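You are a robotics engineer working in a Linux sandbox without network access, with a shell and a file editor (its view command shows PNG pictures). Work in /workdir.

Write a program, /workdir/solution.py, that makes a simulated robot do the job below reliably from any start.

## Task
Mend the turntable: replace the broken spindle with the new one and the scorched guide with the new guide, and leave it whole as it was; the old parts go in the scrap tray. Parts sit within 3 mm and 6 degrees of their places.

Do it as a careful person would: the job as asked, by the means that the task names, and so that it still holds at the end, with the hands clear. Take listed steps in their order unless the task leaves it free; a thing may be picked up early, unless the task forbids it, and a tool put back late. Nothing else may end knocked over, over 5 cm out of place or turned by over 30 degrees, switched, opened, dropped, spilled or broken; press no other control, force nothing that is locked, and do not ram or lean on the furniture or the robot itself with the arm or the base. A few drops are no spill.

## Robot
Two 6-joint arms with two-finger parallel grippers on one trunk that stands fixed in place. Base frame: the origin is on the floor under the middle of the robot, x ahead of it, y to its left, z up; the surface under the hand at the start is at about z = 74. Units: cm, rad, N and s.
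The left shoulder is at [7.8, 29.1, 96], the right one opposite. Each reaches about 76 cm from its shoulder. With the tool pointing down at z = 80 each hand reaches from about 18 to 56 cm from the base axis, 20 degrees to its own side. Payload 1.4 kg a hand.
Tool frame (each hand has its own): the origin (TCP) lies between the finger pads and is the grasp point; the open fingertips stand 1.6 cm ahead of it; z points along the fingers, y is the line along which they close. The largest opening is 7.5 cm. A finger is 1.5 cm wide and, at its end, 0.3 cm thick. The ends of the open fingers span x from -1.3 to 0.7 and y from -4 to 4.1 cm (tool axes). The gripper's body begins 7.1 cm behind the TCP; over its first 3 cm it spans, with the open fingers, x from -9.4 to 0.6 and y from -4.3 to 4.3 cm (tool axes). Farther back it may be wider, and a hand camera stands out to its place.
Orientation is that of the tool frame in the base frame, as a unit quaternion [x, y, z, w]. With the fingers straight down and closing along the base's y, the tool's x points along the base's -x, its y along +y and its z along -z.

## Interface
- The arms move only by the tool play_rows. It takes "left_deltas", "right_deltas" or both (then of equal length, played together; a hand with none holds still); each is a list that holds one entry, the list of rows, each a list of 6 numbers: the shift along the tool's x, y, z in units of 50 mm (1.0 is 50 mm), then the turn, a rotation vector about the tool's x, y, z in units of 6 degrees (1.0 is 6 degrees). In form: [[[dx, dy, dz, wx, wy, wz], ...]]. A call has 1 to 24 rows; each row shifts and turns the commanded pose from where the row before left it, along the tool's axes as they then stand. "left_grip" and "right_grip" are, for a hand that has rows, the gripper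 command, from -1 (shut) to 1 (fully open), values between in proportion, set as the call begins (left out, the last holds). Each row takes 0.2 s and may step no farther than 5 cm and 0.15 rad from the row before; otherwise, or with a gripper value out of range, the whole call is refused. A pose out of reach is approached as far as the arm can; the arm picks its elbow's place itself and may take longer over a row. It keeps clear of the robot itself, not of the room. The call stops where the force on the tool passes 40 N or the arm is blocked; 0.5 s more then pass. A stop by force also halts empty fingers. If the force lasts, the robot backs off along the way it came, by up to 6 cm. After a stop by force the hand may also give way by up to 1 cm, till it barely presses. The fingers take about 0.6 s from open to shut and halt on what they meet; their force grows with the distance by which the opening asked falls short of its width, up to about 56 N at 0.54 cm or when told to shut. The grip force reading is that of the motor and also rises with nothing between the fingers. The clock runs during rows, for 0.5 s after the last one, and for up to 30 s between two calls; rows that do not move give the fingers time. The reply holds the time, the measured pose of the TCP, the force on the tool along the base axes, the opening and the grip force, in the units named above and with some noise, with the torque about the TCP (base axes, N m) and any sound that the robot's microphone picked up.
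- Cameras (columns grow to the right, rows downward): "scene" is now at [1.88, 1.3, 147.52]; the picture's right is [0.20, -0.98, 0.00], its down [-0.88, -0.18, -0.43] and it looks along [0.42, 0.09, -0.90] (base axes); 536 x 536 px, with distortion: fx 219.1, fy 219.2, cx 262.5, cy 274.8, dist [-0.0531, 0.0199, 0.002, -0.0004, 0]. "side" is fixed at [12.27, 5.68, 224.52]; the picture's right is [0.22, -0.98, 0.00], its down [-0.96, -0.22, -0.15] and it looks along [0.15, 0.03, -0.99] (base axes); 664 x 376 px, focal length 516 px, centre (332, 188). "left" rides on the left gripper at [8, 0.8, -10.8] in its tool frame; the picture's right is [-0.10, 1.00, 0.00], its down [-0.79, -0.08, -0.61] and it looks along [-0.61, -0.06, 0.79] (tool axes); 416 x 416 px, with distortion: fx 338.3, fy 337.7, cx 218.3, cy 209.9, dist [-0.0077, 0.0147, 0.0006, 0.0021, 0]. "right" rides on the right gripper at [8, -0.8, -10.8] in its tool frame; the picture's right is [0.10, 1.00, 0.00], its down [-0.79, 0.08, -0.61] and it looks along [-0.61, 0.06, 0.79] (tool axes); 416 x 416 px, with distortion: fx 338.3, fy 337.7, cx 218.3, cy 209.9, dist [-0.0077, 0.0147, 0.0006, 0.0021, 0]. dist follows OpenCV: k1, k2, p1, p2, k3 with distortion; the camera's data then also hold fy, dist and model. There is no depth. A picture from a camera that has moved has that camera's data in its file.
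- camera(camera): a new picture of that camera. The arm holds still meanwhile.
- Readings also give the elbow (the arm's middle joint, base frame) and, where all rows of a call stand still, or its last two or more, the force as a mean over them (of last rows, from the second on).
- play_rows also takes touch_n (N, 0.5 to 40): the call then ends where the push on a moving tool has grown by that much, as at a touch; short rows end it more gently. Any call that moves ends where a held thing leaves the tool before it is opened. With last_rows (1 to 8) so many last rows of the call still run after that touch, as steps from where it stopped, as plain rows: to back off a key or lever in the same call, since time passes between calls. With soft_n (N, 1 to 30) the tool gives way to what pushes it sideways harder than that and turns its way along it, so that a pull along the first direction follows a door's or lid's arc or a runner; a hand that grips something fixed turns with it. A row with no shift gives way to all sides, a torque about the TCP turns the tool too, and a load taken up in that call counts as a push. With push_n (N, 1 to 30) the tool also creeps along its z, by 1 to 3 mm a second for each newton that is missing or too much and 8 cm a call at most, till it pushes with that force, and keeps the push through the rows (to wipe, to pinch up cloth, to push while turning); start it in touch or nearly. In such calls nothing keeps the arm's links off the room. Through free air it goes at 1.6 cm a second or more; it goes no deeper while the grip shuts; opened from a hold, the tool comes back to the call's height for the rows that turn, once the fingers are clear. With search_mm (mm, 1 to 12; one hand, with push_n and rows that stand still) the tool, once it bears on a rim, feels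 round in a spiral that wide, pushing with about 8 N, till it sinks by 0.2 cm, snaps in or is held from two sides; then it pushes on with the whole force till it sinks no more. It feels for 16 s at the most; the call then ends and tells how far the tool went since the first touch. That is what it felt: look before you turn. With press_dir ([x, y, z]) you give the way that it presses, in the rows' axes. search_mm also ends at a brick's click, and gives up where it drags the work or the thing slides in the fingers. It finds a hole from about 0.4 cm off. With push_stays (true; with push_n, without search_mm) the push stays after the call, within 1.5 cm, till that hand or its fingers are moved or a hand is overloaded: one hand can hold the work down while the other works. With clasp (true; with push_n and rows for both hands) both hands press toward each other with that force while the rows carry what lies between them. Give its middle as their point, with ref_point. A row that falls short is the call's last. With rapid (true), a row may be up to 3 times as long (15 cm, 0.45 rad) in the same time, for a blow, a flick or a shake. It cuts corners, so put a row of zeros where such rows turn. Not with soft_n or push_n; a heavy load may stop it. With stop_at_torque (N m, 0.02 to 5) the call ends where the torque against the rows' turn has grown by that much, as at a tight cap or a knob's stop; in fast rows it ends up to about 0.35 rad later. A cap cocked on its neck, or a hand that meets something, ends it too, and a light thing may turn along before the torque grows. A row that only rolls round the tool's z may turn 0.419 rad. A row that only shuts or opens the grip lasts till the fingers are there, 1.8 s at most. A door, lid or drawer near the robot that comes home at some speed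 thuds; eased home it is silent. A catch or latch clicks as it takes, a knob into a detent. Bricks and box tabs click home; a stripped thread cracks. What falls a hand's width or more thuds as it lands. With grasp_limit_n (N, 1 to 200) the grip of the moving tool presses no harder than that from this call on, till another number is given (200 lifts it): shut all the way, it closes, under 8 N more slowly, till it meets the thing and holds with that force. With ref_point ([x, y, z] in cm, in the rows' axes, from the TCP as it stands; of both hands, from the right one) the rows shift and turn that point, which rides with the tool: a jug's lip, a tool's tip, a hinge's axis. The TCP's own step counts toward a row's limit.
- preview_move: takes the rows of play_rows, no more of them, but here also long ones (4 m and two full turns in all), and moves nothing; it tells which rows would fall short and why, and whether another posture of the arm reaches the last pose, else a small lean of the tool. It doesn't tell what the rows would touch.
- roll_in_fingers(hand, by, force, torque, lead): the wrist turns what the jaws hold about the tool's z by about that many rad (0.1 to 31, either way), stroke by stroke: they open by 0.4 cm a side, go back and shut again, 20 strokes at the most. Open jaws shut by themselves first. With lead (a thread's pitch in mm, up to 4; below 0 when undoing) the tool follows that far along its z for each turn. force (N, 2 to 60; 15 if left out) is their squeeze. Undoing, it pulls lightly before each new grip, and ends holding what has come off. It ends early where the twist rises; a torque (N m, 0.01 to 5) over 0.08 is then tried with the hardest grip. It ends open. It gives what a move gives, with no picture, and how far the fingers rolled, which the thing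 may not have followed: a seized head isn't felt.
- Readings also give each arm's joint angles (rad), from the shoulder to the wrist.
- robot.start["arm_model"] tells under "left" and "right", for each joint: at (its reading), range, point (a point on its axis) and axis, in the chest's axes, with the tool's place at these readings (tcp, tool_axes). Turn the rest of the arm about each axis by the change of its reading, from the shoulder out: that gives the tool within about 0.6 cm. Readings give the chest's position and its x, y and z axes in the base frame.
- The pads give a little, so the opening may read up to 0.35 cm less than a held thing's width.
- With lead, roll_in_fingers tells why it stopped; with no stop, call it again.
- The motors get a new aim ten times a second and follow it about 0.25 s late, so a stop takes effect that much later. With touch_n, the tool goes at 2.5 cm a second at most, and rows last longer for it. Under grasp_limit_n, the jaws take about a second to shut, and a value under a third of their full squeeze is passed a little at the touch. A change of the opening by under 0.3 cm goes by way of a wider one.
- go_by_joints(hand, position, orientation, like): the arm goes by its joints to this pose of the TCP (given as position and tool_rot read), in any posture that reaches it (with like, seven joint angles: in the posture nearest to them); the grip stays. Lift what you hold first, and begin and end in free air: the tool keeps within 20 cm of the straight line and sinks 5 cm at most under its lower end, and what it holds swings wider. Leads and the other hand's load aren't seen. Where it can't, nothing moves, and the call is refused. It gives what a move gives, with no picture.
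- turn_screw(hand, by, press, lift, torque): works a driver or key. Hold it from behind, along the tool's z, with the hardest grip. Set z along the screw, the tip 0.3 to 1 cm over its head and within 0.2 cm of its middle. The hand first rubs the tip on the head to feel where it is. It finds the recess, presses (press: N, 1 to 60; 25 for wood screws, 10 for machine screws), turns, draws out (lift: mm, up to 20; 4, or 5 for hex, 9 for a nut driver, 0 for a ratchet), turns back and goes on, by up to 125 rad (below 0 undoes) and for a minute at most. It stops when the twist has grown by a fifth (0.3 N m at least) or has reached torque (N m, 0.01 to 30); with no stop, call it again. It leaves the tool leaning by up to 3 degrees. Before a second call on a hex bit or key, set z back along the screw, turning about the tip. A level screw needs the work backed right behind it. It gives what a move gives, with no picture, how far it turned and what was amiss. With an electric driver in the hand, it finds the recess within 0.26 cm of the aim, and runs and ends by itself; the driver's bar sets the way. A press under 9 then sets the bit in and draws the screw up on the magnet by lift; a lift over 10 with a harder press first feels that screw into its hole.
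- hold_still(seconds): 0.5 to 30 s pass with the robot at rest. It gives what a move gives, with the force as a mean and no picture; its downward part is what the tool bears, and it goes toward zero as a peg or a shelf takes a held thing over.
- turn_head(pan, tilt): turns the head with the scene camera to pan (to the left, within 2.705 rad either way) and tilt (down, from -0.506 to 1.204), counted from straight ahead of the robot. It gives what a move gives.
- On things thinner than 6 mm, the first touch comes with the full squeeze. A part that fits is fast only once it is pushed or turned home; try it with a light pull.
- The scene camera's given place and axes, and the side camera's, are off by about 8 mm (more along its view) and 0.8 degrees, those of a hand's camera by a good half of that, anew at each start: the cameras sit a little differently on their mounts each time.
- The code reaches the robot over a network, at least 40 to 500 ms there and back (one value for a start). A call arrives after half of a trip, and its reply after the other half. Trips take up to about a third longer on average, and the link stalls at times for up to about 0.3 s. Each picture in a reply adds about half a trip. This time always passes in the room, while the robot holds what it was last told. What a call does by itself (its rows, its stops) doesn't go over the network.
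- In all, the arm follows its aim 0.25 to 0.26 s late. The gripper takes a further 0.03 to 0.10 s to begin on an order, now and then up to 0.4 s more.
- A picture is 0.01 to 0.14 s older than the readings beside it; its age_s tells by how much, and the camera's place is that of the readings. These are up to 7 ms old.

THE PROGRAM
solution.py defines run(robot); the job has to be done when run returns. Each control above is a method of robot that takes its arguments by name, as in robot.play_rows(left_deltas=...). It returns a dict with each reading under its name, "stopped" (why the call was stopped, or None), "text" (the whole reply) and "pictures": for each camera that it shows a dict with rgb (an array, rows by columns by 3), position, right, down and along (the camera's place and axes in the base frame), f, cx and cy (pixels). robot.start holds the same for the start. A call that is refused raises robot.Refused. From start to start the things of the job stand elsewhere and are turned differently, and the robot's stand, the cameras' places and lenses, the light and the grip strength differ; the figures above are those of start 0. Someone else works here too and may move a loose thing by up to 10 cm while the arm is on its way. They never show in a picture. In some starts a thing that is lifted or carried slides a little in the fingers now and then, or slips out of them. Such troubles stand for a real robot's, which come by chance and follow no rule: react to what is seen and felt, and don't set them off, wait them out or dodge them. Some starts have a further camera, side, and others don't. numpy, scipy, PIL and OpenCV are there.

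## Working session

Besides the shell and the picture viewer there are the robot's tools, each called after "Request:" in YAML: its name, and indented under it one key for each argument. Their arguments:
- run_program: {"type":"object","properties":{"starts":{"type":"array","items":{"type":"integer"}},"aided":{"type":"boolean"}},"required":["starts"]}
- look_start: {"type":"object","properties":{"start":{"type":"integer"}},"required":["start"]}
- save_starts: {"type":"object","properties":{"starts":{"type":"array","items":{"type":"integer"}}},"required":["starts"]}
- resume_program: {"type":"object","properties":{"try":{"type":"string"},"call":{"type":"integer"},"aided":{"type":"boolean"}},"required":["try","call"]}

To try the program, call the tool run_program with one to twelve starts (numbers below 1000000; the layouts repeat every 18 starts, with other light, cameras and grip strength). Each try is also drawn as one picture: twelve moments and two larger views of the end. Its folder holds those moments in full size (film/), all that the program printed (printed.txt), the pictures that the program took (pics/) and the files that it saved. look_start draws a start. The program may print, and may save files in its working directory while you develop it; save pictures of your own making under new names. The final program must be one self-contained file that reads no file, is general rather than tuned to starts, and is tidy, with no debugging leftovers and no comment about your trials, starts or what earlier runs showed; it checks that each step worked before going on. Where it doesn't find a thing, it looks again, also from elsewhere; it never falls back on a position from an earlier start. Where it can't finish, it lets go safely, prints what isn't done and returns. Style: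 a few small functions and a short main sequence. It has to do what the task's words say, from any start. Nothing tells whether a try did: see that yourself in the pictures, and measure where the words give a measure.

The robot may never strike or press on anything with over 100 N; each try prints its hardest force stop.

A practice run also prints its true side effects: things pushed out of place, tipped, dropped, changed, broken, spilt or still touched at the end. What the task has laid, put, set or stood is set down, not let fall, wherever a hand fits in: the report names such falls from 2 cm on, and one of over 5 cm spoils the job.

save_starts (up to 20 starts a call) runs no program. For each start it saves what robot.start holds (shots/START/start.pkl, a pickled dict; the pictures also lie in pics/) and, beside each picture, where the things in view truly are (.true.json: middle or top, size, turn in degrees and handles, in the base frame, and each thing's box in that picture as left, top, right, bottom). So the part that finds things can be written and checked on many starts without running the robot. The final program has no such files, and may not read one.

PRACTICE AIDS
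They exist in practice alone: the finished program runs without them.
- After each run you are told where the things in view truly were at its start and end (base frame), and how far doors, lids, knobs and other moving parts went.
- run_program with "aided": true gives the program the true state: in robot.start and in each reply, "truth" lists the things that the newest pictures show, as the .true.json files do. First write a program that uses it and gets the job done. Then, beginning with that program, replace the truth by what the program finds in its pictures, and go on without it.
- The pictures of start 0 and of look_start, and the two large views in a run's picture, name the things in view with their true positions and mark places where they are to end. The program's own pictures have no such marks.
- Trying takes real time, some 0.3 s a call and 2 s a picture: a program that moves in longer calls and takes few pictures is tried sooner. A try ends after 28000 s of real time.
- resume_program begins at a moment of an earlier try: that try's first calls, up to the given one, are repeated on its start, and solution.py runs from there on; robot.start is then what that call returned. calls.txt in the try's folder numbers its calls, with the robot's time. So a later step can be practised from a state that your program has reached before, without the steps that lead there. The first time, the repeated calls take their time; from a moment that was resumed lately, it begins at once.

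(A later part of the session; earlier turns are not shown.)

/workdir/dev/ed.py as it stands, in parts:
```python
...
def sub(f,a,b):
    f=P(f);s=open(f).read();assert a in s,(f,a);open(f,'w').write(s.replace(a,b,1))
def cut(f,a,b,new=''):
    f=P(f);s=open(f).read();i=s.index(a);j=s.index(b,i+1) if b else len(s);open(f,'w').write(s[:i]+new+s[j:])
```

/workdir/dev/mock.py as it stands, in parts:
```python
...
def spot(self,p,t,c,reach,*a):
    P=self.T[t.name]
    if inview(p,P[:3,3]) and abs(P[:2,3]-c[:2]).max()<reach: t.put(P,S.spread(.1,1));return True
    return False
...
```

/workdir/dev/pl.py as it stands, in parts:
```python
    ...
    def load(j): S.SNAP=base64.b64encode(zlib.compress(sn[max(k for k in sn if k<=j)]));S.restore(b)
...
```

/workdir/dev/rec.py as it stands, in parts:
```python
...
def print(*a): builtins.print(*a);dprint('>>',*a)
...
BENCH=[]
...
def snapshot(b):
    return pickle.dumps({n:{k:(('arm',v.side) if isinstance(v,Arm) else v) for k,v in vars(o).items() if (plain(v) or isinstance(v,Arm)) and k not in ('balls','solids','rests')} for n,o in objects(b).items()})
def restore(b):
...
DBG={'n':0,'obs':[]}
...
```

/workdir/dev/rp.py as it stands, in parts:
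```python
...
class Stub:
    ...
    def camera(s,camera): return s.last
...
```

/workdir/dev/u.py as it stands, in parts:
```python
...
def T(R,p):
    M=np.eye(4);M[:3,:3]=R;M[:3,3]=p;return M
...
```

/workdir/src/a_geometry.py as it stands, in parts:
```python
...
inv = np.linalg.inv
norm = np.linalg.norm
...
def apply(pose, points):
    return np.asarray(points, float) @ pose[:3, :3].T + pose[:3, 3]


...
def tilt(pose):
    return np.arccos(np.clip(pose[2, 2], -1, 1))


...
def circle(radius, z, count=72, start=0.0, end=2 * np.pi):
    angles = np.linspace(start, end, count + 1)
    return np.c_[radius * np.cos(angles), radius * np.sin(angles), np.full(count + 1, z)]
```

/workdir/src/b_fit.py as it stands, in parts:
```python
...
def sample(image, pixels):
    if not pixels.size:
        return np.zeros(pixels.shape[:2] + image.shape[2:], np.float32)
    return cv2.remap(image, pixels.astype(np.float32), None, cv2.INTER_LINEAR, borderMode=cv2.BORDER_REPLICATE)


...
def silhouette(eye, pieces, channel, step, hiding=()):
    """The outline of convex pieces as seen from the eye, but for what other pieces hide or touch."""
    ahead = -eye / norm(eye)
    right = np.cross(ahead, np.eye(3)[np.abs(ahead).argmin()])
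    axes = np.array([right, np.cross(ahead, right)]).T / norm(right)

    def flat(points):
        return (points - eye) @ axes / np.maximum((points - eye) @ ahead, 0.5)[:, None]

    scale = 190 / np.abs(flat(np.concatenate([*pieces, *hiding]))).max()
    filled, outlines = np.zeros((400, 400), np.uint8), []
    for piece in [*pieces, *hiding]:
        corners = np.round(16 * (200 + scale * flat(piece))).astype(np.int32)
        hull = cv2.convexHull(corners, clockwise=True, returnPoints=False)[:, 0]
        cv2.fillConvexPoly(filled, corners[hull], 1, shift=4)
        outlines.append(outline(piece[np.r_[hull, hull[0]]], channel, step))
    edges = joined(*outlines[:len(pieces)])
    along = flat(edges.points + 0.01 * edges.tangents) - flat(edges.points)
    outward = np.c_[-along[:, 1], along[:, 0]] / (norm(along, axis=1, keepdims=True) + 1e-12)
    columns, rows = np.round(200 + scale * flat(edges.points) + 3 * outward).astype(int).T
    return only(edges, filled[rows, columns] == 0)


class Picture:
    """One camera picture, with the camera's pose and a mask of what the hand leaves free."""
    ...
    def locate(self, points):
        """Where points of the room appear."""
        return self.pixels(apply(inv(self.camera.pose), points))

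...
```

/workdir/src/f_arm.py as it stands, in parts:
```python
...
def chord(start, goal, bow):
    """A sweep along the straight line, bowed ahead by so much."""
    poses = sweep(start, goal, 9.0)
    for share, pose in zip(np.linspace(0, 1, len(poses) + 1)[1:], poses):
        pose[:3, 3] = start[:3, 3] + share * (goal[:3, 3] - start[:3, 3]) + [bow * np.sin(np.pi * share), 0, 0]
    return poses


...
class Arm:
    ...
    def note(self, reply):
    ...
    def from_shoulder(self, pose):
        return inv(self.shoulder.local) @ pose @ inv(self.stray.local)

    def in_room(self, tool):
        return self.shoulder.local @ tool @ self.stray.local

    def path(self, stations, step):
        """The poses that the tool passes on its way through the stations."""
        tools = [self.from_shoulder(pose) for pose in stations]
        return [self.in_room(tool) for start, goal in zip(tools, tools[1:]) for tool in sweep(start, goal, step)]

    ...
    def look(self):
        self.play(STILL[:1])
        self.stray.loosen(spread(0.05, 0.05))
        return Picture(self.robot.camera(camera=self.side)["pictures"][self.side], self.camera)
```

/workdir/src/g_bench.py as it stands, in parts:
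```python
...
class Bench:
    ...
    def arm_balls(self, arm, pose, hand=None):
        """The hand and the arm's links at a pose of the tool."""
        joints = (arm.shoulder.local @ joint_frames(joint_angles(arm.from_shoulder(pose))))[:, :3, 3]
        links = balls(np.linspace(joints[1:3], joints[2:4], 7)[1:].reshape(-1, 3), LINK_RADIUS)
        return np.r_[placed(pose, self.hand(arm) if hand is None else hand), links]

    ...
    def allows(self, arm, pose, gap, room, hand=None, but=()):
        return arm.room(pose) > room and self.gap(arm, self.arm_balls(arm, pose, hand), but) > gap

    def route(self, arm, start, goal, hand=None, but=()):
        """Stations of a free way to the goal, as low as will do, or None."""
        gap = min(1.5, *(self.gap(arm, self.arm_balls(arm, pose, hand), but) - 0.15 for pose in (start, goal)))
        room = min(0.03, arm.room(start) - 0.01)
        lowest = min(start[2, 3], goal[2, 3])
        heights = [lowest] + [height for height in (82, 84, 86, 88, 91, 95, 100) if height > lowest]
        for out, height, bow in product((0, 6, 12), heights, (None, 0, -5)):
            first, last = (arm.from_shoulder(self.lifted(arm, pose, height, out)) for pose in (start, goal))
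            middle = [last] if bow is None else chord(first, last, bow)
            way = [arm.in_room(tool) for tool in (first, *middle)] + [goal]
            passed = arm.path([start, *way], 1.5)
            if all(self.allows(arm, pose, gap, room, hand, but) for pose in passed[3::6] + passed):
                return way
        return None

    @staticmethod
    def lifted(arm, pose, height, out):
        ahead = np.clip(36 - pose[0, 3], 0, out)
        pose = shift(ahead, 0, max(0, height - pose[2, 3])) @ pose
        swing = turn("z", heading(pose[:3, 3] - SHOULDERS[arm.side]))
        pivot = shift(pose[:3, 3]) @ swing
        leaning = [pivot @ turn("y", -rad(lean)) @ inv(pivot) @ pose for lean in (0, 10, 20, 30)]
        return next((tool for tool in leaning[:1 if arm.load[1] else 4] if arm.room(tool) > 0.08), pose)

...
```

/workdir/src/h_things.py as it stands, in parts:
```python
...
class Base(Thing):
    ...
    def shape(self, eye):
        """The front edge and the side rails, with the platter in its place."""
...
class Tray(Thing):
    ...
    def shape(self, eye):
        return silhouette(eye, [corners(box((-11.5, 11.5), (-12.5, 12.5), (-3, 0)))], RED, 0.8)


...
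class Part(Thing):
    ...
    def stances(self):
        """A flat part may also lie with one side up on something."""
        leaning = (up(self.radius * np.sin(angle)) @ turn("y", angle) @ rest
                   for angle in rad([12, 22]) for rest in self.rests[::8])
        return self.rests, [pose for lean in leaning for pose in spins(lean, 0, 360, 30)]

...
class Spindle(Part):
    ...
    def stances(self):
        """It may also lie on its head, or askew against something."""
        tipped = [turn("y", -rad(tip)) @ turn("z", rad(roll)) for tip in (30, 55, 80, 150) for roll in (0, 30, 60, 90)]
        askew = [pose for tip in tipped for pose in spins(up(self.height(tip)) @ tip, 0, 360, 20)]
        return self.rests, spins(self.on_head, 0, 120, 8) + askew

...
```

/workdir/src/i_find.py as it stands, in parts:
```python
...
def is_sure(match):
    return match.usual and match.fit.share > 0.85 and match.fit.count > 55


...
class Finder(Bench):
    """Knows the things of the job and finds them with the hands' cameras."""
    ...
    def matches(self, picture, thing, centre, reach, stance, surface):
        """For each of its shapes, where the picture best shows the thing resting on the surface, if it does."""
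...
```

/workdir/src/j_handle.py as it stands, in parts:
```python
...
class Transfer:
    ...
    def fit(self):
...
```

View /workdir/v/a.png

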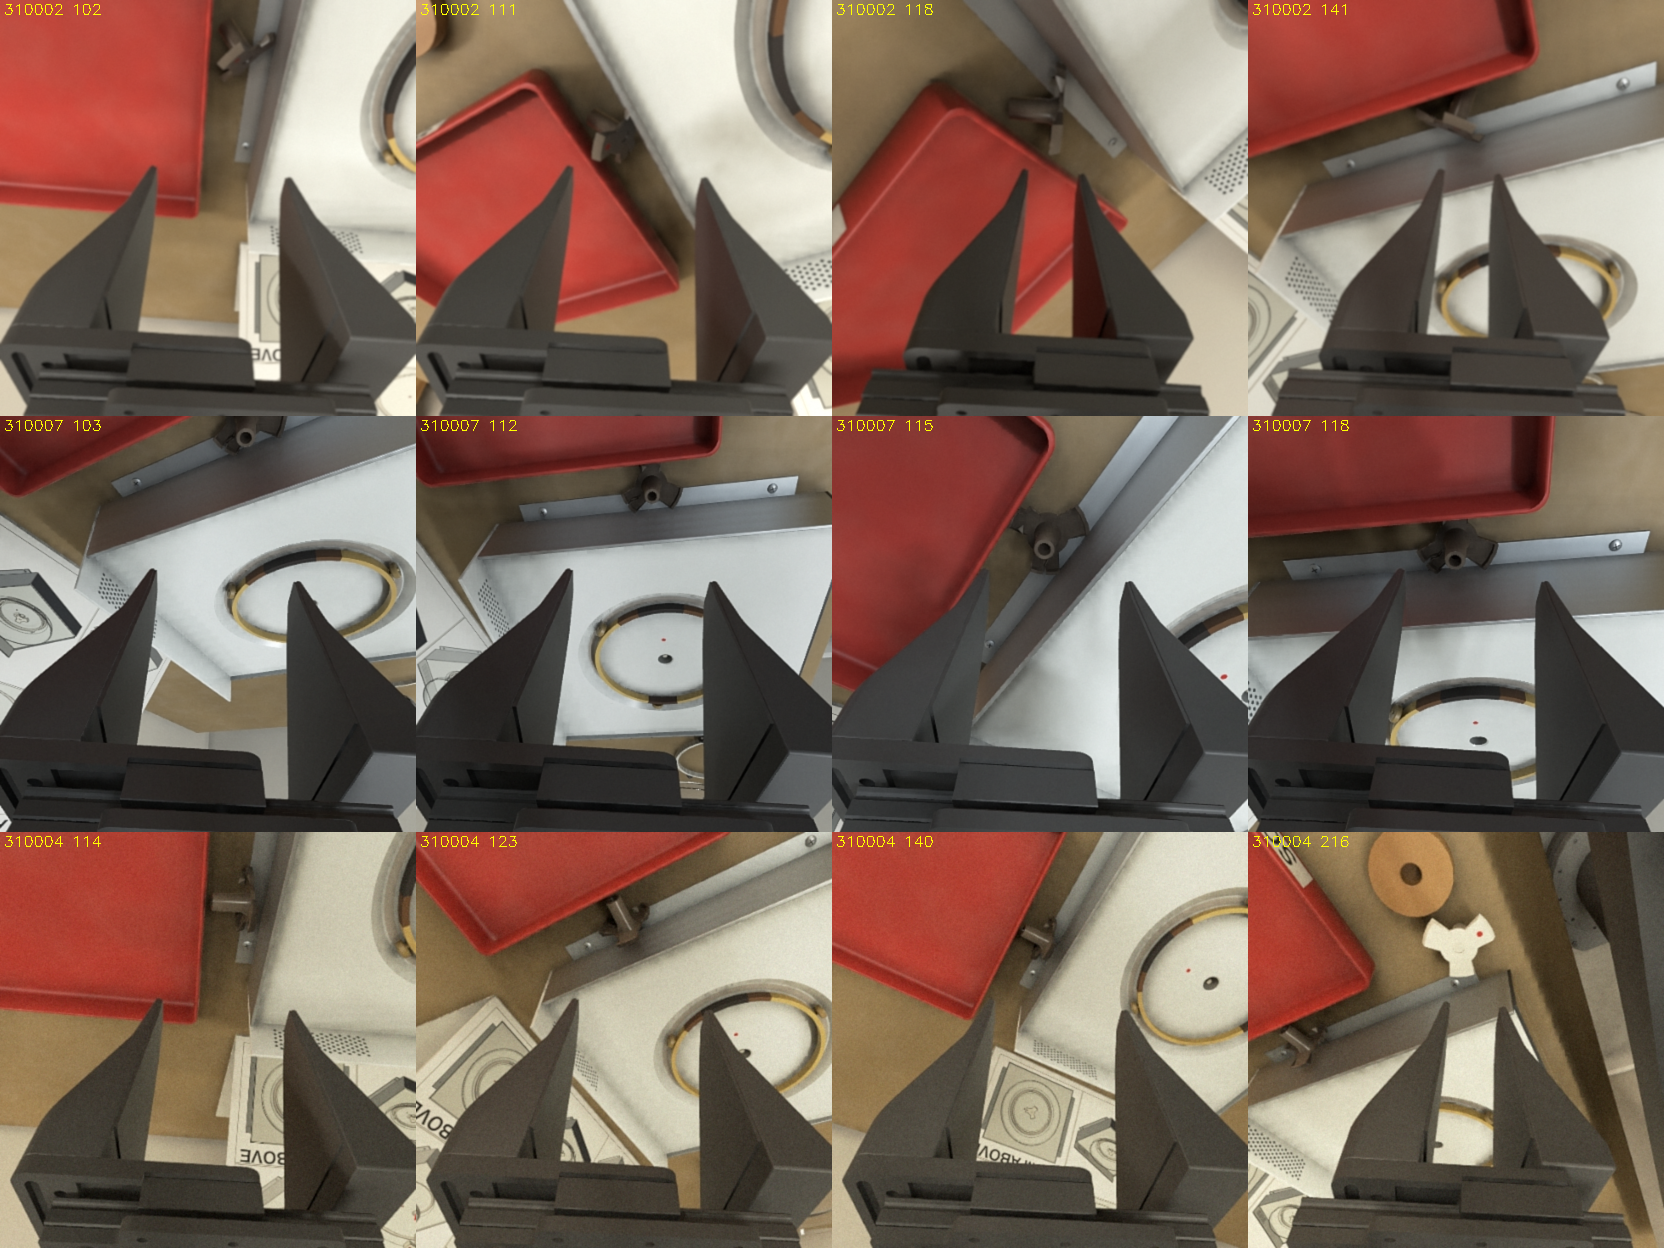

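```bash
cd /workdir; cat src/c_shapes.py | sed -n 1,75p; ls -t dev/*.py | head -30 | tr '\n' ' '; echo; cat dev/dp.py; cat dev/ed.py; sed -n 1,40p dev/mock.py
```

```text
# ---------------------------------------------------------------- shapes

TABLE_Z = 74.0
FINGER_OUTLINE = np.array([[0.69, 2.16, -4.7], [0.69, 0.75, -1.32], [0.68, 0.27, 1.39], [0.66, 0.01, 1.38],
                           [-0.39, 0.0, 1.38], [-1.69, 0.01, 0.01], [-3.06, 0.1, -1.54]])
FINGER_HULLS = (np.r_[FINGER_OUTLINE[1:6], [[0.7, 0, -1.3]]],
                np.array([[0.7, 0.75, -1.3], [0.7, 0, -1.3], [-1.7, 0, 0], [0.7, 2.6, -5.6], [0.7, 2.6, -7.5],
                          [0.7, 0, -7.5], [-6, 0.1, -4.3], [-9, 0.3, -7.5]]))
PALM_HULL = np.array([[x, y, z] for x in (-9.4, 1.0) for y in (-9, 9) for z in (-6.3, -10)])


def finger_outline(opening):
    path = FINGER_OUTLINE + [0, opening / 2, 0]
    return joined(outline(path[::-1], BRIGHT, 0.12), outline(path * [1, -1, 1], BRIGHT, 0.12))


def prism(points, depth):
    return np.r_[points, points - depth * UP]


def three(piece):
    return [apply(turn("z", rad(angle)), piece) for angle in (0, 120, 240)]


def blank(mask, picture, points, margin=3):
    """Clears the part of the mask that the hull of the points (camera frame) covers."""
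    hull = cv2.convexHull(np.round(picture.pixels(points)).astype(np.int32))
    cv2.fillConvexPoly(mask, hull, 0)
    cv2.polylines(mask, [hull], True, 0, 2 * margin + 1)


def blank_hand(mask, picture, tool, opening, margin=3):
    blank(mask, picture, apply(tool, PALM_HULL), margin)
    blank_fingers(mask, picture, tool, opening, margin)


def blank_fingers(mask, picture, tool, opening, margin):
    for hull in FINGER_HULLS:
        for side in (1, -1):
            blank(mask, picture, apply(tool, (hull + [0, opening / 2, 0]) * [1, side, 1]), margin)


# ---------------------------------------------------------------- solids

Solid = namedtuple("Solid", "middle half rounding")


def box(x, y, z):
    return Solid(np.mean([x, y, z], 1), np.ptp([x, y, z], 1) / 2, 0.0)


def cylinder(radius, z):
    return box((0, 0), (0, 0), z)._replace(rounding=radius)


def distances(solids, points):
    """From each point to the nearest of the solids."""
    middles, halves, roundings = map(np.array, zip(*solids))
    x, y, z = (np.abs(points[:, None] - middles) - halves).transpose(2, 0, 1)
    level = np.hypot(np.maximum(x, 0), np.maximum(y, 0)) + np.minimum(np.maximum(x, y), 0) - roundings
    return (np.hypot(np.maximum(level, 0), np.maximum(z, 0)) + np.minimum(np.maximum(level, z), 0)).min(1)


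def corners(solid):
    ways = circle(1, 0, 24, 0.1, 0.1 + 2 * np.pi)
    return prism(solid.middle + np.sign(ways + UP) * solid.half + solid.rounding * ways, 2 * solid.half[2])


def balls(points, radius):
    return np.c_[points, np.full(len(points), radius)]


def placed(pose, some_balls):
    return np.c_[apply(pose, some_balls[:, :3]), some_balls[:, 3]]

dev/m2.py dev/trk.py dev/z4.py dev/dp.py dev/e.py dev/mock.py dev/dr.py dev/dq.py dev/drops.py dev/final_088.py dev/z3.py dev/z2.py dev/t.py dev/final_079.py dev/t2.py dev/final_075.py dev/st.py dev/fr.py dev/z5.py dev/final_063.py dev/mo.py dev/z1.py dev/pl.py dev/rp.py dev/ins.py dev/zd.py dev/sv.py dev/ab.py dev/res.py dev/pc.py 
"""can a plan be made for each dropped spindle? usage: dp.py [fails]"""
from mock import *
from collections import Counter
D=pickle.load(open('drops.pkl','rb'))
def zone(P):
    x,y,z=P[:3,3]
    return 'base' if z>-.3 and abs(y)<16 and abs(x)<16 else 'tray' if x>-5 and y<-19.5 else 'gap' if x>-7 and y>-20 else 'table'
def fp(self,arm,part,middle,wish,spare=1.8):
    radius=part.radius+spare
    g=S.level_grid(np.r_[middle[:2],74],36,2.).reshape(-1,3);h=self.base.point
    g=g[(g[:,0]>h[0]-20+radius)&(abs(g[:,1]-h[1])<70-radius)]
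    return next(x for x in sorted(g,key=lambda x:np.linalg.norm(x[:2]-wish[:2])) if self.gap(arm,S.balls(np.concatenate([S.circle(r,1,36) for r in np.linspace(0,radius,6)])+x,0),[self.other(arm),part])>.9)
S.Finder.free_place=fp
HUBS=[(48,-7),(33,-2),(43,-2),(43,13),(38,-7),(43,-7),(48,13),(43,8),(43,3),(48,3),(38,13)]
def scene(i):
    kind,P=D[i];b=S.Job(Robot(0));B=S.shift(*HUBS[i%11],79);d=S.spread(.1,1)
    b.base.put(B,d);b.tray.put(B@S.shift(6.5,-32,-2),d);b.block.put(B@S.shift(-11.5,-25,-3.4),d);b.old_guide.put(B@S.up(.35)@S.turn('z',rad(-40)),d)
    b.park(b.left);b.park(b.right)
    part=b.old_spindle if kind=='old' else b.new_spindle;part.put(B@P,d)
    return b,part,kind,P
def one(i):
    b,part,kind,P=scene(i);res={}
    def bring(part,arrived,goals,arms,fitting=False):
        poses=goals();plan=S.make_plan(b,part,poses,arms);res['how']='direct'
        if not plan:
            try: plan=b.plan_regrasp(part,poses,arms);res['how']='stop'
            except S.GiveUp: res['how']='FAIL'
        res['o']=plan and plan.grasp.opening
    b.bring=bring;t=time.time()
    import signal
    def al(*a): raise TimeoutError
    signal.signal(signal.SIGALRM,al);signal.alarm(45)
    try: b.scrap(part) if kind=='old' else b.put_spindle_in()
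    except TimeoutError: res.update(how='SLOW',o=None)
    signal.alarm(0)
    return i,kind,zone(P),res['how'],res['o'],time.time()-t
if __name__=='__main__':
    from multiprocessing import Pool
    ids=pickle.load(open('fails.pkl','rb')) if len(sys.argv)>1 else [i for i,(k,P) in enumerate(D) if zone(P)!='tray' or i%4==0]
    R=Pool(2).map(one,ids,1)
    print(sorted(Counter(r[1:4] for r in R).items()));print(Counter(r[4] for r in R),'max t %.0f'%max(r[5] for r in R))
    F=[r[0] for r in R if r[3] in ('FAIL','SLOW')]
    if len(sys.argv)==1: pickle.dump(F,open('fails.pkl','wb'))
    for i in F: P=D[i][1];print(i,D[i][0],HUBS[i%11],P[:3,3].round(1),'axis',P[:3,2].round(1))
def P(f): return '/workdir/'+f if '/' in f else '/workdir/src/%s.py'%f
def sub(f,a,b):
    f=P(f);s=open(f).read();assert a in s,(f,a);open(f,'w').write(s.replace(a,b,1))
def cut(f,a,b,new=''):
    f=P(f);s=open(f).read();i=s.index(a);j=s.index(b,i+1) if b else len(s);open(f,'w').write(s[:i]+new+s[j:])
import os;os.environ['OMP_NUM_THREADS']=os.environ['OPENBLAS_NUM_THREADS']='1'
from u import *
import sys,time,traceback
S=core();rad=np.radians;OUT=[]
S.print=lambda *a:OUT.append('   >> '+' '.join(map(str,a)))
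S.FRICTION=S.PLAY=np.zeros(6);S.STIFFNESS=S.STIFFNESS*1e3
class Robot:
    Refused=KeyError
    def __init__(s,st):
        s.start=load(st);s.T={h:toolT(s.start,h) for h in('left','right')};s.w={'left':7.5,'right':7.5};s.n=s.p=s.rows=0
        s.M={h:inv(s.T[h])@camT(s.start['pictures'][h]) for h in s.T}
    def play_rows(s,**k):
        h='left' if 'left_deltas' in k else 'right';s.n+=1
        for r in k[h+'_deltas'][0]: s.T[h]=s.T[h]@S.from_twist(np.r_[np.array(r[:3])*5,np.array(r[3:])*rad(6)]);s.rows+=1
        if h+'_grip' in k: s.w[h]=(k[h+'_grip']+1)*3.75 if k[h+'_grip']>-1 else s.shut
        return {'t':s.n,'stopped':None,'text':'',h+'_position':s.T[h][:3,3],h+'_tool_rot':Rot.from_matrix(s.T[h][:3,:3]).as_quat(),h+'_grip_width':s.w[h],'heard':'snap',h+'_gripper_force':30,h+'_joint angles':np.insert(S.joint_angles(S.shift(-S.SHOULDERS[h])@s.T[h])*([-1,1,1,1,-1,-1] if h=='left' else 1)+[0,0,0,0,np.pi/2,0],2,0)}
    def camera(s,camera):
        C=s.T[camera]@s.M[camera];s.p+=1
        return {'pictures':{camera:dict(s.start['pictures'][camera],position=C[:3,3],right=C[:3,0],down=C[:3,1],along=C[:3,2])}}
def inview(p,x): return S.sample(p.free,p.locate(x[None,None]))[0,0]>.5
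def see(self,p,t): return t.known
def spot(self,p,t,c,reach,*a):
    P=self.T[t.name]
    if inview(p,P[:3,3]) and abs(P[:2,3]-c[:2]).max()<reach: t.put(P,S.spread(.1,1));return True
    return False
S.is_sure=lambda m:True
def free_place(self,arm,part,middle,wish,spare=1.8):
    radius=part.radius+spare
    g=S.level_grid(np.r_[middle[:2],74],36,1.).reshape(-1,3);h=self.base.point
    g=g[(g[:,0]>h[0]-20+radius)&(abs(g[:,1]-h[1])<70-radius)]
    return next(x for x in sorted(g,key=lambda x:np.linalg.norm(x[:2]-wish[:2])) if self.gap(arm,S.balls(np.concatenate([S.circle(r,1,36) for r in np.linspace(0,radius,6)])+x,0),[self.other(arm),part])>.9)
S.Finder.see,S.Finder.spot,S.Finder.free_place=see,spot,free_place;S.observe=lambda *a:True
def sighting(self,p,t):
    if t is self.platter: e=S.apply(inv(self.base.pose),p.camera.point);OUT.append('eye %.0f tan %.2f d %.0f'%(np.degrees(S.heading(-e)),np.linalg.norm(e[:2])/e[2],np.linalg.norm(e)))
    return t.pose
S.Finder.sighting=sighting
for c in (S.Spindle,S.BrokenSpindle,S.Platter): c.orient=lambda s,p:True
_ti=S.Transfer.__init__
def ti(self,b,part,plan):
    _ti(self,b,part,plan);a=plan.arm;a.robot.shut=np.mean(plan.grasp.widths);g=plan.grasp.tool
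```

```bash
cd /workdir; sed -n 75,101p src/c_shapes.py; cat dev/u.py; cat dev/rp.py | head -50; nproc; ls -d runs/*/log.pkl | wc -l
```

```text
def clearance(some_balls, other_balls):
    return (cdist(some_balls[:, :3], other_balls[:, :3]) - some_balls[:, 3:] - other_balls[:, 3]).min()


def in_sight(eye, points, some_balls):
    """How many of the points no ball hides from the eye."""
    rays, centres = points - eye, some_balls[:, :3] - eye
    shares = np.clip(rays @ centres.T / (rays ** 2).sum(1, keepdims=True), 0, 1)
    return (norm(centres - shares[..., None] * rays[:, None], axis=2) > some_balls[:, 3]).all(1).sum()


def hand_balls(opening):
    finger = FINGER_BALLS + [0, opening / 2, 0, 0]
    return np.r_[finger, finger * [1, -1, 1, 1], BODY_BALLS]


FINGER_EDGES = np.array([[[0.6, 0.15, 1.25, 0.15], [0.5, 0.4, -1.3, 0.4], [0, 1.5, -7, 1.5]],
                         [[-0.35, 0.15, 1.25, 0.15], [-2.7, 0.3, -1.4, 0.3], [-8, 0.5, -7, 0.8]]])
FINGER_BALLS = np.linspace(FINGER_EDGES[:, :-1], FINGER_EDGES[:, 1:], 6).reshape(-1, 4)
BODY_BALLS = np.r_[balls([[x, y, -9.5] for x in (-7.5, -4.4, -1.3) for y in (-4.5, -1.5, 1.5, 4.5)], 2.6),
                   balls([[-4.4, 0, z] for z in (-14, -17, -20)], 4.2), [[3, 0, -12.5, 1.5], [8.8, 0, -11.8, 2.8]]]
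LINK_RADIUS = 5.0
ROBOT_SOLIDS = (box((-20, 15.5), (-45, 45), (79, 92.5)), box((-20, 13), (-40, 40), (90, 160)))


import numpy as np, cv2, json, pickle, glob, os
from scipy.spatial.transform import Rotation as Rot
np.set_printoptions(precision=3,suppress=True,linewidth=170)
def load(s): return pickle.load(open(f'/workdir/shots/{s}/start.pkl','rb'))
def truth(s):
    seen={}
    for f in glob.glob(f'/workdir/shots/{s}/pics/*.true.json'):
        for t in json.load(open(f))['things']: seen[t['name']]=t
    return seen
def T(R,p):
    M=np.eye(4);M[:3,:3]=R;M[:3,3]=p;return M
def toolT(d,h): return T(Rot.from_quat(d[h+'_tool_rot']).as_matrix(),d[h+'_position'])
def camT(p):
    R=np.array([p['right'],p['down'],p['along']]).T
    return T(Rot.from_matrix(R).as_matrix(),p['position'])
def proj(p,X,C=None):
    C=camT(p) if C is None else C
    Y=(np.atleast_2d(X)-C[:3,3])@C[:3,:3]
    x,y=Y[:,0]/Y[:,2],Y[:,1]/Y[:,2]
    k1,k2,p1,p2,k3=p.get('dist',[0]*5)
    r=x*x+y*y;g=1+k1*r+k2*r*r+k3*r**3
    return np.c_[p['f']*(x*g+2*p1*x*y+p2*(r+2*x*x))+p['cx'],p.get('fy',p['f'])*(y*g+p1*(r+2*y*y)+2*p2*x*y)+p['cy']]
inv=np.linalg.inv
def sheet(ims,n,name,scale=1):
    ims=[cv2.resize(i,None,fx=scale,fy=scale,interpolation=cv2.INTER_CUBIC if scale>1 else cv2.INTER_AREA) if scale!=1 else i for i in ims]
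    h=max(i.shape[0] for i in ims);w=max(i.shape[1] for i in ims)
    rows=(len(ims)+n-1)//n
    o=np.zeros((rows*h,n*w,3),np.uint8)
    for k,i in enumerate(ims): o[k//n*h:k//n*h+i.shape[0],k%n*w:k%n*w+i.shape[1]]=i
    cv2.imwrite('/workdir/v/'+name+'.png',o)
def bgr(p): return np.ascontiguousarray(p['rgb'][:,:,::-1])
def runlog(run):
    d=sorted(glob.glob(f'/workdir/runs/{run}*'))[0]
    return pickle.load(open(d+'/log.pkl','rb'))
def pics(L): return [(c,p,o) for n,k,o in L if n=='camera' for c,p in o['pictures'].items()]
def ortho(p,c,z,half,res,C=None,img=None):
    n=int(2*half/res);g=(np.arange(n)-(n-1)/2)*res
    X=np.stack(np.broadcast_arrays(c[0]-g[:,None],c[1]-g[None,:],z),-1).reshape(-1,3)
    uv=proj(p,X,C).astype(np.float32).reshape(n,n,2)
    return cv2.remap(bgr(p) if img is None else img,uv[...,0],uv[...,1],cv2.INTER_CUBIC)
ALL=sorted(int(x) for x in os.listdir('/workdir/shots'))
def core(*names):
    import types,sys
    m=types.ModuleType('S');sys.modules['S']=m
    for f in sorted(glob.glob('/workdir/src/*.py')):
        if not names or os.path.basename(f)[0] in '0'+names[0]: exec(compile(open(f).read(),f,'exec'),m.__dict__)
    return m
def draw(pic,items,k=2,im=None):
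    if im is None: im=cv2.resize(pic.rgb[...,::-1].clip(0,255).astype(np.uint8),None,fx=k,fy=k,interpolation=cv2.INTER_CUBIC)
    for pose,pts,col in items:
        for u,v in pic.pixels(pts@pose[:3,:3].T+pose[:3,3]):
            if abs(u)<2000 and abs(v)<2000: cv2.circle(im,(int(round(((u+.5)*k-.5)*8)),int(round(((v+.5)*k-.5)*8))),8,col,-1,cv2.LINE_AA,3)
    return im
from u import *
import os
os.chdir('/workdir/v');S=core();exec(open('/workdir/dev/rec.py').read(),S.__dict__);S.dprint=print
S.Arm.play=lambda *a,**k:True
class Stub:
    def __init__(s,L): s.L=L;s.start=L[0][2];s.log=L[:1]
    def camera(s,camera): return s.last
    def snap(s): pass
def replay(run,cls=None):
    L=runlog(run);r=Stub(L);r.obs=L[0][2].get('obs');b=(cls or S.Finder)(r)
    def it():
        for i,(n,k,o) in enumerate(L):
            r.last=o;r.log=L[:i+1]
            if n=='play_rows':
                b.left.note(o);b.right.note(o)
            if n=='camera' and k['camera'] in ('left','right'):
                a=getattr(b,k['camera']);yield i,a,b.look(a)
    return b,it()
def at(run,i):
    """bench as it was at the last snapshot before picture i, and that picture"""
    import base64,zlib
    import gc;S.BENCH.clear();S.DBG["obs"].clear();gc.collect();L=runlog(run);r=Stub(L);b=S.Finder(r);sn=pickle.load(open(sorted(glob.glob(f'/workdir/runs/{run}*'))[0]+'/snaps.pkl','rb'));j=max(k for k in sn if k<i)
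    S.SNAP=base64.b64encode(zlib.compress(sn[j]));S.restore(b)
    for n,k,o in L[j:i]:
        if n=='play_rows': b.left.note(o);b.right.note(o)
    r.last=L[i][2];r.log=L[:i+1];a=getattr(b,L[i][1]['camera']);return b,a,b.look(a)
def good(p,pose,shape,free,k=3,half=110):
    """crop with found (green) / missing (magenta) edge samples; pose in the camera frame"""
    E=shape(inv(pose)[:3,3]);px,nr=p.trace(pose,E);d,seen,found=S.match_edges(p,E,px,nr,2,free);g=found&(abs(d)<1.2)
    im=draw(p,[(pose,E.points[g],(0,200,0)),(pose,E.points[seen&~g],(255,0,255))],k);c=np.clip(px[seen].mean(0),half,416-half)
    return im[int((c[1]-half)*k):int((c[1]+half)*k),int((c[0]-half)*k):int((c[0]+half)*k)]
def snap(run,j,cls=None):
    import base64,zlib
    S.BENCH.clear();L=runlog(run);r=Stub(L);b=(cls or S.Job)(r);sn=pickle.load(open(sorted(glob.glob(f'/workdir/runs/{run}*'))[0]+'/snaps.pkl','rb'));j=max(k for k in sn if k<=j)
    S.SNAP=base64.b64encode(zlib.compress(sn[j]));S.restore(b);return b
def why(b,a,P,pose,g):
    tool=pose@g.tool;h=b.arm_balls(a,tool,S.hand_balls(g.opening));h[:,3]+=np.minimum(.1*np.linalg.norm(h[:,:3]-tool[:3,3],axis=1),1.3)-.35;p,r=h[:,:3],h[:,3]
    o={'table':(p[:,2]-74-r).min(),'robot':np.where(r<5,S.distances(S.ROBOT_SOLIDS,p)-r,9).min()}
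    for t in b.things:
        if t.known and t is not P: o[t.name]=(S.distances(t.solids,S.apply(inv(t.pose),p))-r).min() if t.solids else S.clearance(h,S.placed(t.pose,t.balls))
    return min(o.values()),{k:round(float(v),2) for k,v in o.items() if v<.3}
def grasps(b,P,a,n=8):
    R=sorted([(why(b,a,P,P.pose,g),i,a.room(P.pose@g.tool)) for i,g in enumerate(P.grasps) if a.room(P.pose@g.tool)>0],key=lambda r:-r[0][0])
    for w,i,r in R[:n]: print(' ',a.side,i,'room %.2f'%r,'dir',(P.pose@P.grasps[i].tool)[:3,2].round(2),w[1])
def frozen(run,ids):
    out=[]
    for i in ids:
        b,a,p=at(run,i)
        class C: pass
        c=C();c.pose=p.camera.pose;p.camera=c;out.append(p)
2
187
```

```bash
cd /workdir/dev; cat > ds.py <<'E'
"""collects pictures of dropped spindles with the belief of that moment"""
from rp import *
import base64,zlib
from collections import defaultdict
S.dprint=lambda *a:None
E=[]
for d in sorted(glob.glob('/workdir/runs/*/snaps.pkl')):
    run=d.split('/')[3]
    if int(run[:3])<45: continue
    L=pickle.load(open(d.replace('snaps','log'),'rb'))
    if not any(o.get('truth') for n,k,o in L): continue
    sn=pickle.load(open(d,'rb'));ep=defaultdict(list)
    for i,(n,k,o) in enumerate(L):
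        if n=='camera' and 'cam' in o:
            for t in o.get('truth',[]):
                if 'spindle' in t['name'] and t['tilt']>20: ep[t['name'],tuple(t['centre']),t['yaw'],t['tilt']].append(i)
    for key,ids in ep.items():
        out=[]
        for i in ids:
            try:
                S.BENCH.clear();S.DBG['obs'].clear();r=Stub(L);b=S.Finder(r);j=max(k for k in sn if k<i)
                S.SNAP=base64.b64encode(zlib.compress(sn[j]));S.restore(b)
                for n,k,o in L[j:i]:
                    if n=='play_rows': b.left.note(o);b.right.note(o)
                part=[t for t in b.things if t.name==key[0]][0]
                if part.holder: continue
                r.last=L[i][2];r.log=L[:i+1];a=getattr(b,L[i][1]['camera']);cam=r.last['cam'];p=b.look(a)
            except Exception as e: continue
            if np.linalg.norm((cam-p.camera.pose)[:3,3])>1: continue
            if S.sample(p.free,p.locate((np.array(key[1])+S.circle(1.5,0,8))[None])).min()<.5: continue
            out.append(dict(i=i,side=a.side,shot=L[i][2]['pictures'][a.side],free=np.packbits(p.free>.5),snap=S.snapshot(b)))
            if len(out)==6: break
        if out: E.append(dict(run=run,key=key,pics=out,start={k:v for k,v in L[0][2].items() if k!='obs'},rel=S.apply(inv(b.base.pose),key[1])))
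pickle.dump(E,open('/workdir/dev/ds.pkl','wb'))
print(len(E),sum(len(e['pics']) for e in E))
print('; '.join('%s %s %s t%d n%d'%(e['run'].replace('_start','_'),e['key'][0][0],e['rel'].round(0).astype(int).tolist(),e['key'][3],len(e['pics'])) for e in E))
E
time python ds.py
```

```text
45 223
045_100 n [-16, -27, -4] t57 n6; 045_100 n [-10, -37, -4] t57 n6; 045_64 n [-16, -27, -4] t57 n6; 045_64 n [-10, -37, -4] t57 n4; 045_82 n [-16, -27, -4] t57 n6; 045_82 n [-10, -37, -4] t57 n6; 046_118 n [-16, -27, -4] t57 n6; 046_118 n [-10, -37, -4] t57 n3; 046_121 b [15, -23, -3] t58 n2; 048_134 b [-1, 1, 1] t49 n6; 048_134 b [7, -32, -3] t62 n4; 048_134 n [-14, -20, -3] t152 n1; 048_135 n [2, -4, 1] t48 n5; 048_136 n [-15, -27, -4] t57 n6; 048_138 b [6, -14, 2] t58 n5; 048_138 b [7, -34, -3] t58 n6; 048_139 n [-4, -7, 1] t51 n6; 049_134 n [-13, -20, -3] t152 n2; 049_134 b [7, -32, -3] t62 n5; 049_134 n [-12, -32, -4] t57 n6; 049_134 b [7, -33, -3] t62 n6; 050_139 n [-4, -7, 1] t51 n6; 051_139 n [-4, -7, 1] t51 n6; 052_149 n [-5, -9, 2] t57 n4; 052_154 n [-16, -27, -4] t57 n6; 052_154 n [-10, -36, -4] t57 n3; 052_154 n [-10, -37, -4] t57 n3; 057_149 n [-5, -9, 2] t57 n6; 057_149 n [-7, -55, -4] t57 n3; 058_172 n [-16, -27, -4] t57 n6; 058_172 n [-10, -37, -4] t57 n3; 071_190 n [-16, -27, -4] t57 n6; 071_190 n [-9, -36, -4] t57 n6; 090_310002 b [1, -18, -4] t56 n6; 090_310004 b [6, -17, -3] t100 n6; 090_310004 n [-1, -17, -3] t176 n6; 090_310007 b [0, -16, -3] t176 n6; 090_310010 b [3, -18, -3] t56 n5; 090_310010 b [7, -33, -3] t58 n6; 090_310010 n [-3, -18, -4] t53 n6; 090_310010 n [-12, -33, -4] t57 n4; 090_310010 b [5, -43, -3] t58 n4; 090_310011 b [4, -17, -3] t56 n4; 090_310011 b [10, -30, -4] t180 n6; 090_310011 b [11, -46, -3] t180 n3
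real	0m49.104s
user	0m25.932s
sys	0m2.:00s
```

```bash
cd /workdir/dev; cat > ev.py <<'E'
import os;os.environ['OMP_NUM_THREADS']=os.environ['OPENBLAS_NUM_THREADS']='1'
from rp import *
import base64,zlib,sys,time
cv2.setNumThreads(1);S.dprint=lambda *a:None
E=pickle.load(open('/workdir/dev/ds.pkl','rb'))
def bench(e,q):
    S.BENCH.clear();S.DBG['obs'].clear();b=S.Finder(Stub([('start',{},e['start'])]));S.SNAP=base64.b64encode(zlib.compress(q['snap']));S.restore(b)
    p=S.Picture(q['shot'],getattr(b,q['side']).camera);p.free=np.unpackbits(q['free']).reshape(416,416).astype(np.float32);p.n=q['i'];p.truth=[]
    return b,p,[t for t in b.things if t.name==e['key'][0]][0]
def err(e,pose):
    d=S.apply(pose,[0,0,-1.33])-e['key'][1];return np.linalg.norm(d[:2]),d[2],np.degrees(S.tilt(pose))-e['key'][3]
def grade(r): return '-' if r is None else 'G' if r[0]<1.5 and abs(r[1])<1.2 and abs(r[2])<13 else 'r' if r[0]<2 and abs(r[1])<2 else 'X'
def one(e):
    out=[];t=time.time()
    for q in e['pics']:
        b,p,part=bench(e,q);m=b.spot(p,part,np.array(e['key'][1])+[1,1,0],18,S.product(part.stances(),S.SURFACES))
        out.append(grade(err(e,part.pose) if m else None)+('!' if m and S.is_sure(m) else ''))
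    return '%s %s %s t%d: %s (%.0fs)'%(e['run'].replace('_start','_'),e['key'][0][0],e['rel'].round(0).astype(int).tolist(),e['key'][3],' '.join(out),time.time()-t)
if __name__=='__main__':
    from multiprocessing import Pool
    if sys.argv[1]=='c':
        for kind in 'bn':
            V=[]
            for e in E:
                if e['key'][0][0]==kind:
                    for q in e['pics']:
                        b,p,part=bench(e,q);px=p.locate((np.array(e['key'][1])+np.r_[S.circle(.2,0,6),S.circle(.5,0,8)])[None])
                        V.append([np.median(S.sample(p.channels[c],px)) for c in (S.PALE,S.BRIGHT)])
            print(kind,len(V),np.percentile(V,[0,5,10,25,50,75,90,95,100],axis=0).T.round(2))
    else:
        sel=[e for k,e in enumerate(E) if sys.argv[1]=='all' and (e['key'][3]!=57 or k%4==0) or e['run'].startswith(sys.argv[1])]
        R=Pool(2).map(one,sel,1);print('\n'.join(R));from collections import Counter;print(Counter(' '.join(r.split(': ')[1].split(' (')[0] for r in R).split()))
E
python ev.py c; time python ev.py all
```

```text
b 80 [[0.17 0.25 0.28 0.34 0.41 0.51 0.64 0.68 0.78]
 [0.26 0.29 0.35 0.43 0.51 0.61 0.75 0.8  0.87]]
n 143 [[0.24 0.3  0.58 0.8  1.15 1.52 1.61 1.7  1.98]
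 [0.33 0.41 0.68 0.94 1.25 1.61 1.71 1.79 1.98]]
Still running in the background as job /tmp/bash_jobs.1000/f7796693ae76 (pid 20278).
```

```bash
cd /tmp/bash_jobs.1000/f7796693ae76; tail -5 stdout; grep -v '^ *[~^]*$' stderr | head -32 | cut -c1-170
```

```text
b 80 [[0.17 0.25 0.28 0.34 0.41 0.51 0.64 0.68 0.78]
 [0.26 0.29 0.35 0.43 0.51 0.61 0.75 0.8  0.87]]
n 143 [[0.24 0.3  0.58 0.8  1.15 1.52 1.61 1.7  1.98]
 [0.33 0.41 0.68 0.94 1.25 1.61 1.71 1.79 1.98]]
multiprocessing.pool.RemoteTraceback: 
"""
Traceback (most recent call last):
  File "/workdir/dev/ev.py", line 16, in one
    b,p,part=bench(e,q);m=b.spot(p,part,np.array(e['key'][1])+[1,1,0],18,S.product(part.stances(),S.SURFACES))
  File "/workdir/src/i_find.py", line 84, in spot
    for match in chain.from_iterable(self.matches(picture, thing, centre, reach, *way) for way in ways):
  File "/workdir/src/i_find.py", line 75, in matches
    best = max(starmap(match, product(poses, doubts)), key=merit)
  File "/workdir/src/i_find.py", line 71, in match
    return Match(measure(picture, self.guess, shape, free)[0], pose, doubt, shape, free, stance is thing.rests)
  File "<string>", line 64, in measure
  File "/workdir/src/e_belief.py", line 97, in measure
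    fit = fit_outline(picture, expected, prior, shape, free)
  File "/workdir/src/b_fit.py", line 183, in fit_outline
    searched = refine(search_outline(picture, pose, basis, shape(inv(pose)[:3, 3]), free))
  File "/workdir/src/b_fit.py", line 163, in refine_outline
    edges = shape(inv(now)[:3, 3])
  File "/workdir/src/h_things.py", line 146, in shape
    edges = silhouette(eye, self.pieces, channel, 0.2)
  File "/workdir/src/b_fit.py", line 60, in silhouette
    return only(edges, filled[rows, columns] == 0)
IndexError: index 402 is out of bounds for axis 1 with size 400
"""
The above exception was the direct cause of the following exception:
Traceback (most recent call last):
  File "/workdir/dev/ev.py", line 32, in <module>
    R=Pool(2).map(one,sel,1);print('\n'.join(R));from collections import Counter;print(Counter(' '.join(r.split(': ')[1].split(' (')[0] for r in R).split()))
```

```bash
cd /workdir/dev; cat > e.py <<'E'
from ed import *
sub('b_fit','columns, rows = np.round(200 + scale * flat(edges.points) + 3 * outward).astype(int).T','columns, rows = np.round(200 + scale * flat(edges.points) + 3 * outward).astype(int).clip(0, 399).T')
E
python e.py; cat > ca.py <<'E'
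from ev import *
def one(k):
    e=E[k];out=[]
    for n,q in enumerate(e['pics']):
        if not e['run'].startswith('090') and n%2: continue
        b,p,part=bench(e,q);C=[];M=S.Match
        def rec(fit,pose,doubt,shape,free,usual):
            ch=getattr(shape,'keywords',{}).get('channel',-1)
            C.append(dict(fit=fit.pose,share=fit.share,count=fit.count,pose=pose,loose=doubt is S.LOOSE,ch=ch,usual=usual,surface=sf,total=len(shape(inv(fit.pose)[:3,3]).points)));return M(fit,pose,doubt,shape,free,usual)
        S.Match=rec
        for st,sf in S.product(part.stances(),S.SURFACES): list(b.matches(p,part,np.array(e['key'][1])+[1,1,0],18,st,sf))
        S.Match=M;out.append((k,n,C))
    return out
if __name__=='__main__':
    from multiprocessing import Pool
    sel=[k for k,e in enumerate(E) if (e['key'][3]!=57 or k%4==0) and e['run'][:3] not in('050','051')]
    pickle.dump(sum(Pool(2).map(one,sel,1),[]),open('/workdir/dev/ca.pkl','wb'))
E
time python ca.py
```

```text
Still running in the background as job /tmp/bash_jobs.1000/58d7b39349bb (pid 20460).
```

```bash
cd /workdir/dev; sed -n 41,80p mock.py | cut -c1-260; head -8 o1.txt | cut -c1-200; cat > e.py <<'E'
from ed import *
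cut('g_bench','    def route(','    @staticmethod','''    def route(self, arm, start, goal, hand=None, but=()):
        """Stations of the lowest free way to the goal, or None. If it can, it gains room away from a cramped end."""
        def is_free(pose):
            gap = min(1.5, *(gap + gain * norm((pose - end)[:2, 3]) for end, gap in ends))
            return self.allows(arm, pose, gap, room, hand, but)

        ends = [(pose, self.gap(arm, self.arm_balls(arm, pose, hand), but) - 0.15) for pose in (start, goal)]
        room = min(0.03, arm.room(start) - 0.01)
        lowest = min(start[2, 3], goal[2, 3])
        heights = [lowest] + [height for height in (82, 84, 86, 88, 91, 95, 100) if height > lowest]
        for gain, out, height, bow in product((0.5, 0), (0, 6, 12), heights, (None, 0, -5)):
            first, last = (arm.from_shoulder(self.lifted(arm, pose, height, out)) for pose in (start, goal))
            middle = [last] if bow is None else chord(first, last, bow)
            way = [arm.in_room(tool) for tool in (first, *middle)] + [goal]
            passed = arm.path([start, *way], 1.5)
            if all(map(is_free, passed[3::6] + passed)):
                return way
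        return None

''')
E
python e.py
```

```text
    f=lambda P:'%.2f/%.0f'%(a.room(P@g),180-np.degrees(S.tilt(P@g)))
    OUT.append('%s:%s o%.0f %s %s'%(''.join(w[0] for w in part.name.split()),a.side[0],plan.grasp.opening,f(part.pose),f(plan.goal)))
S.Transfer.__init__=ti
_ph=S.Transfer.post_helper
def ph(self):
    _ph(self);h=self.helper;p=self.part
    if h in self.watchers:
        eye=h.camera.point;OUT[-1]+=' v%d'%(S.faces(h,self.bench.base.point,p.distance+4)*S.in_sight(eye,S.apply(self.goal,p.rim(S.apply(inv(self.goal),eye))),self.bench.arm_balls(self.arm,self.goal@self.grasp.tool,S.hand_balls(0))))
S.Transfer.post_helper=ph
def go(st,change=None):
    OUT.clear();r=Robot(st);t={}
    for s in ALL:
        if s%18==st%18: t.update(truth(s))
    h=np.array(t['glass platter']['centre']);B=S.shift(h[0],h[1],79)
    P=lambda n,z:S.shift(*t[n]['centre'][:2],z)@S.turn('z',rad(t[n]['yaw']))
    T={'base':B,'scrap tray':B@S.shift(6.5,-32,-2),'drilled block':B@S.shift(-11.5,-25,-3.4),'new guide':P('new guide',74.7),'new spindle':P('new spindle',76.78),'scorched guide':B@S.up(.35)@S.turn('z',rad(-40))}
    if st%18==10: T['new spindle']=S.shift(29.61,-14.31,75.95);T['new spindle'][:3,:3]=Rot.from_matrix([[-.11,.54,-.84],[-.9,-.41,-.15],[-.42,.73,.53]]).as_matrix()
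    if st%18 in (10,17,2): T['drilled block']=S.shift(*{10:(36.2,-15.4),17:(28.6,-14.9),2:(38.1,-22.5)}[st%18],75.6)
    if change: change(T)
    S.Job.T=T;t0=time.time()
    try: S.run(r)
    except S.GiveUp as e: OUT.append('GIVEUP %s'%e)
    except Exception: OUT[:]=['CRASH '+traceback.format_exc()[-900:]]
    return '%d %.0fs calls %d pics %d rows %d | '%(st,time.time()-t0,r.n,r.p,r.rows)+' | '.join(OUT)
if __name__=='__main__':
    from multiprocessing import Pool
    for o in Pool(2).imap(go,[int(a) for a in sys.argv[1:]] or range(1,19)): 
        print(o[:1000 if 'CRASH' in o else 380],flush=True)
        if 'CRASH' in o: break
1 29s calls 184 pics 63 rows 1484 | gp:l o2 0.52/38 0.58/38 | bs:r o6 0.54/24 1.10/24 | ns:r o6 0.37/24 0.34/24 | sg:r o2 0.55/12 1.03/12 | ng:l o2 0.93/12 0.91/12 v80 | gp:l o2 0.59/38 0.52/38 v103 |
2 10s calls 185 pics 63 rows 1410 | gp:l o2 0.68/32 0.80/32 | bs:r o6 0.54/24 0.78/24 | ns:r o6 0.63/24 0.54/24 | sg:r o2 0.57/12 0.91/12 | ng:l o2 1.06/12 0.74/12 v80 | gp:l o2 0.81/32 0.68/32 v100 |
3 11s calls 185 pics 63 rows 1436 | gp:l o2 0.50/32 0.77/32 | bs:r o6 0.62/18 1.09/18 | ns:r o6 0.63/18 0.62/18 | sg:r o2 0.59/12 1.04/12 | ng:l o2 0.52/12 0.56/12 v79 | gp:l o2 0.77/32 0.50/32 v101 |
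4 10s calls 183 pics 63 rows 1360 | gp:l o2 0.93/32 1.00/32 | bs:r o6 0.59/12 0.50/12 | ns:r o6 0.62/12 0.59/12 | sg:r o2 0.55/12 0.81/12 | ng:l o2 1.02/24 0.63/24 v63 | gp:l o2 1.00/32 0.93/32 v101 |
5 12s calls 206 pics 70 rows 1521 | gp:l o2 0.92/32 0.99/32 | bs:r o6 0.88/12 0.99/12 | ns:r o7 0.75/30 0.57/30 | sg:r o2 0.82/12 0.88/12 | ng:l o2 0.62/12 0.89/12 v79 | gp:l o2 0.99/32 0.92/32 v103 |
6 11s calls 185 pics 63 rows 1439 | gp:l o2 0.71/32 0.97/32 | bs:r o6 0.71/12 0.92/12 | ns:r o6 0.51/6 0.43/6 | sg:r o2 0.58/12 1.03/12 | ng:l o2 0.99/12 0.76/12 v78 | gp:l o2 0.98/32 0.71/32 v101 | e
7 11s calls 190 pics 63 rows 1520 | gp:l o2 0.61/32 0.70/32 | bs:r o6 0.49/30 1.14/30 | ns:r o6 0.48/36 0.40/36 | sg:r o2 0.52/24 1.06/24 | ng:l o2 0.53/12 0.82/12 v79 | gp:l o2 0.72/32 0.61/32 v103 |
8 12s calls 185 pics 63 rows 1481 | gp:l o2 0.65/32 0.49/32 | bs:r o6 0.90/12 1.02/12 | ns:r o6 0.38/12 0.90/12 | sg:r o2 0.86/12 1.12/12 | ng:l o2 1.09/12 0.74/12 v79 | gp:l o2 0.48/32 0.65/32 v101 |
```

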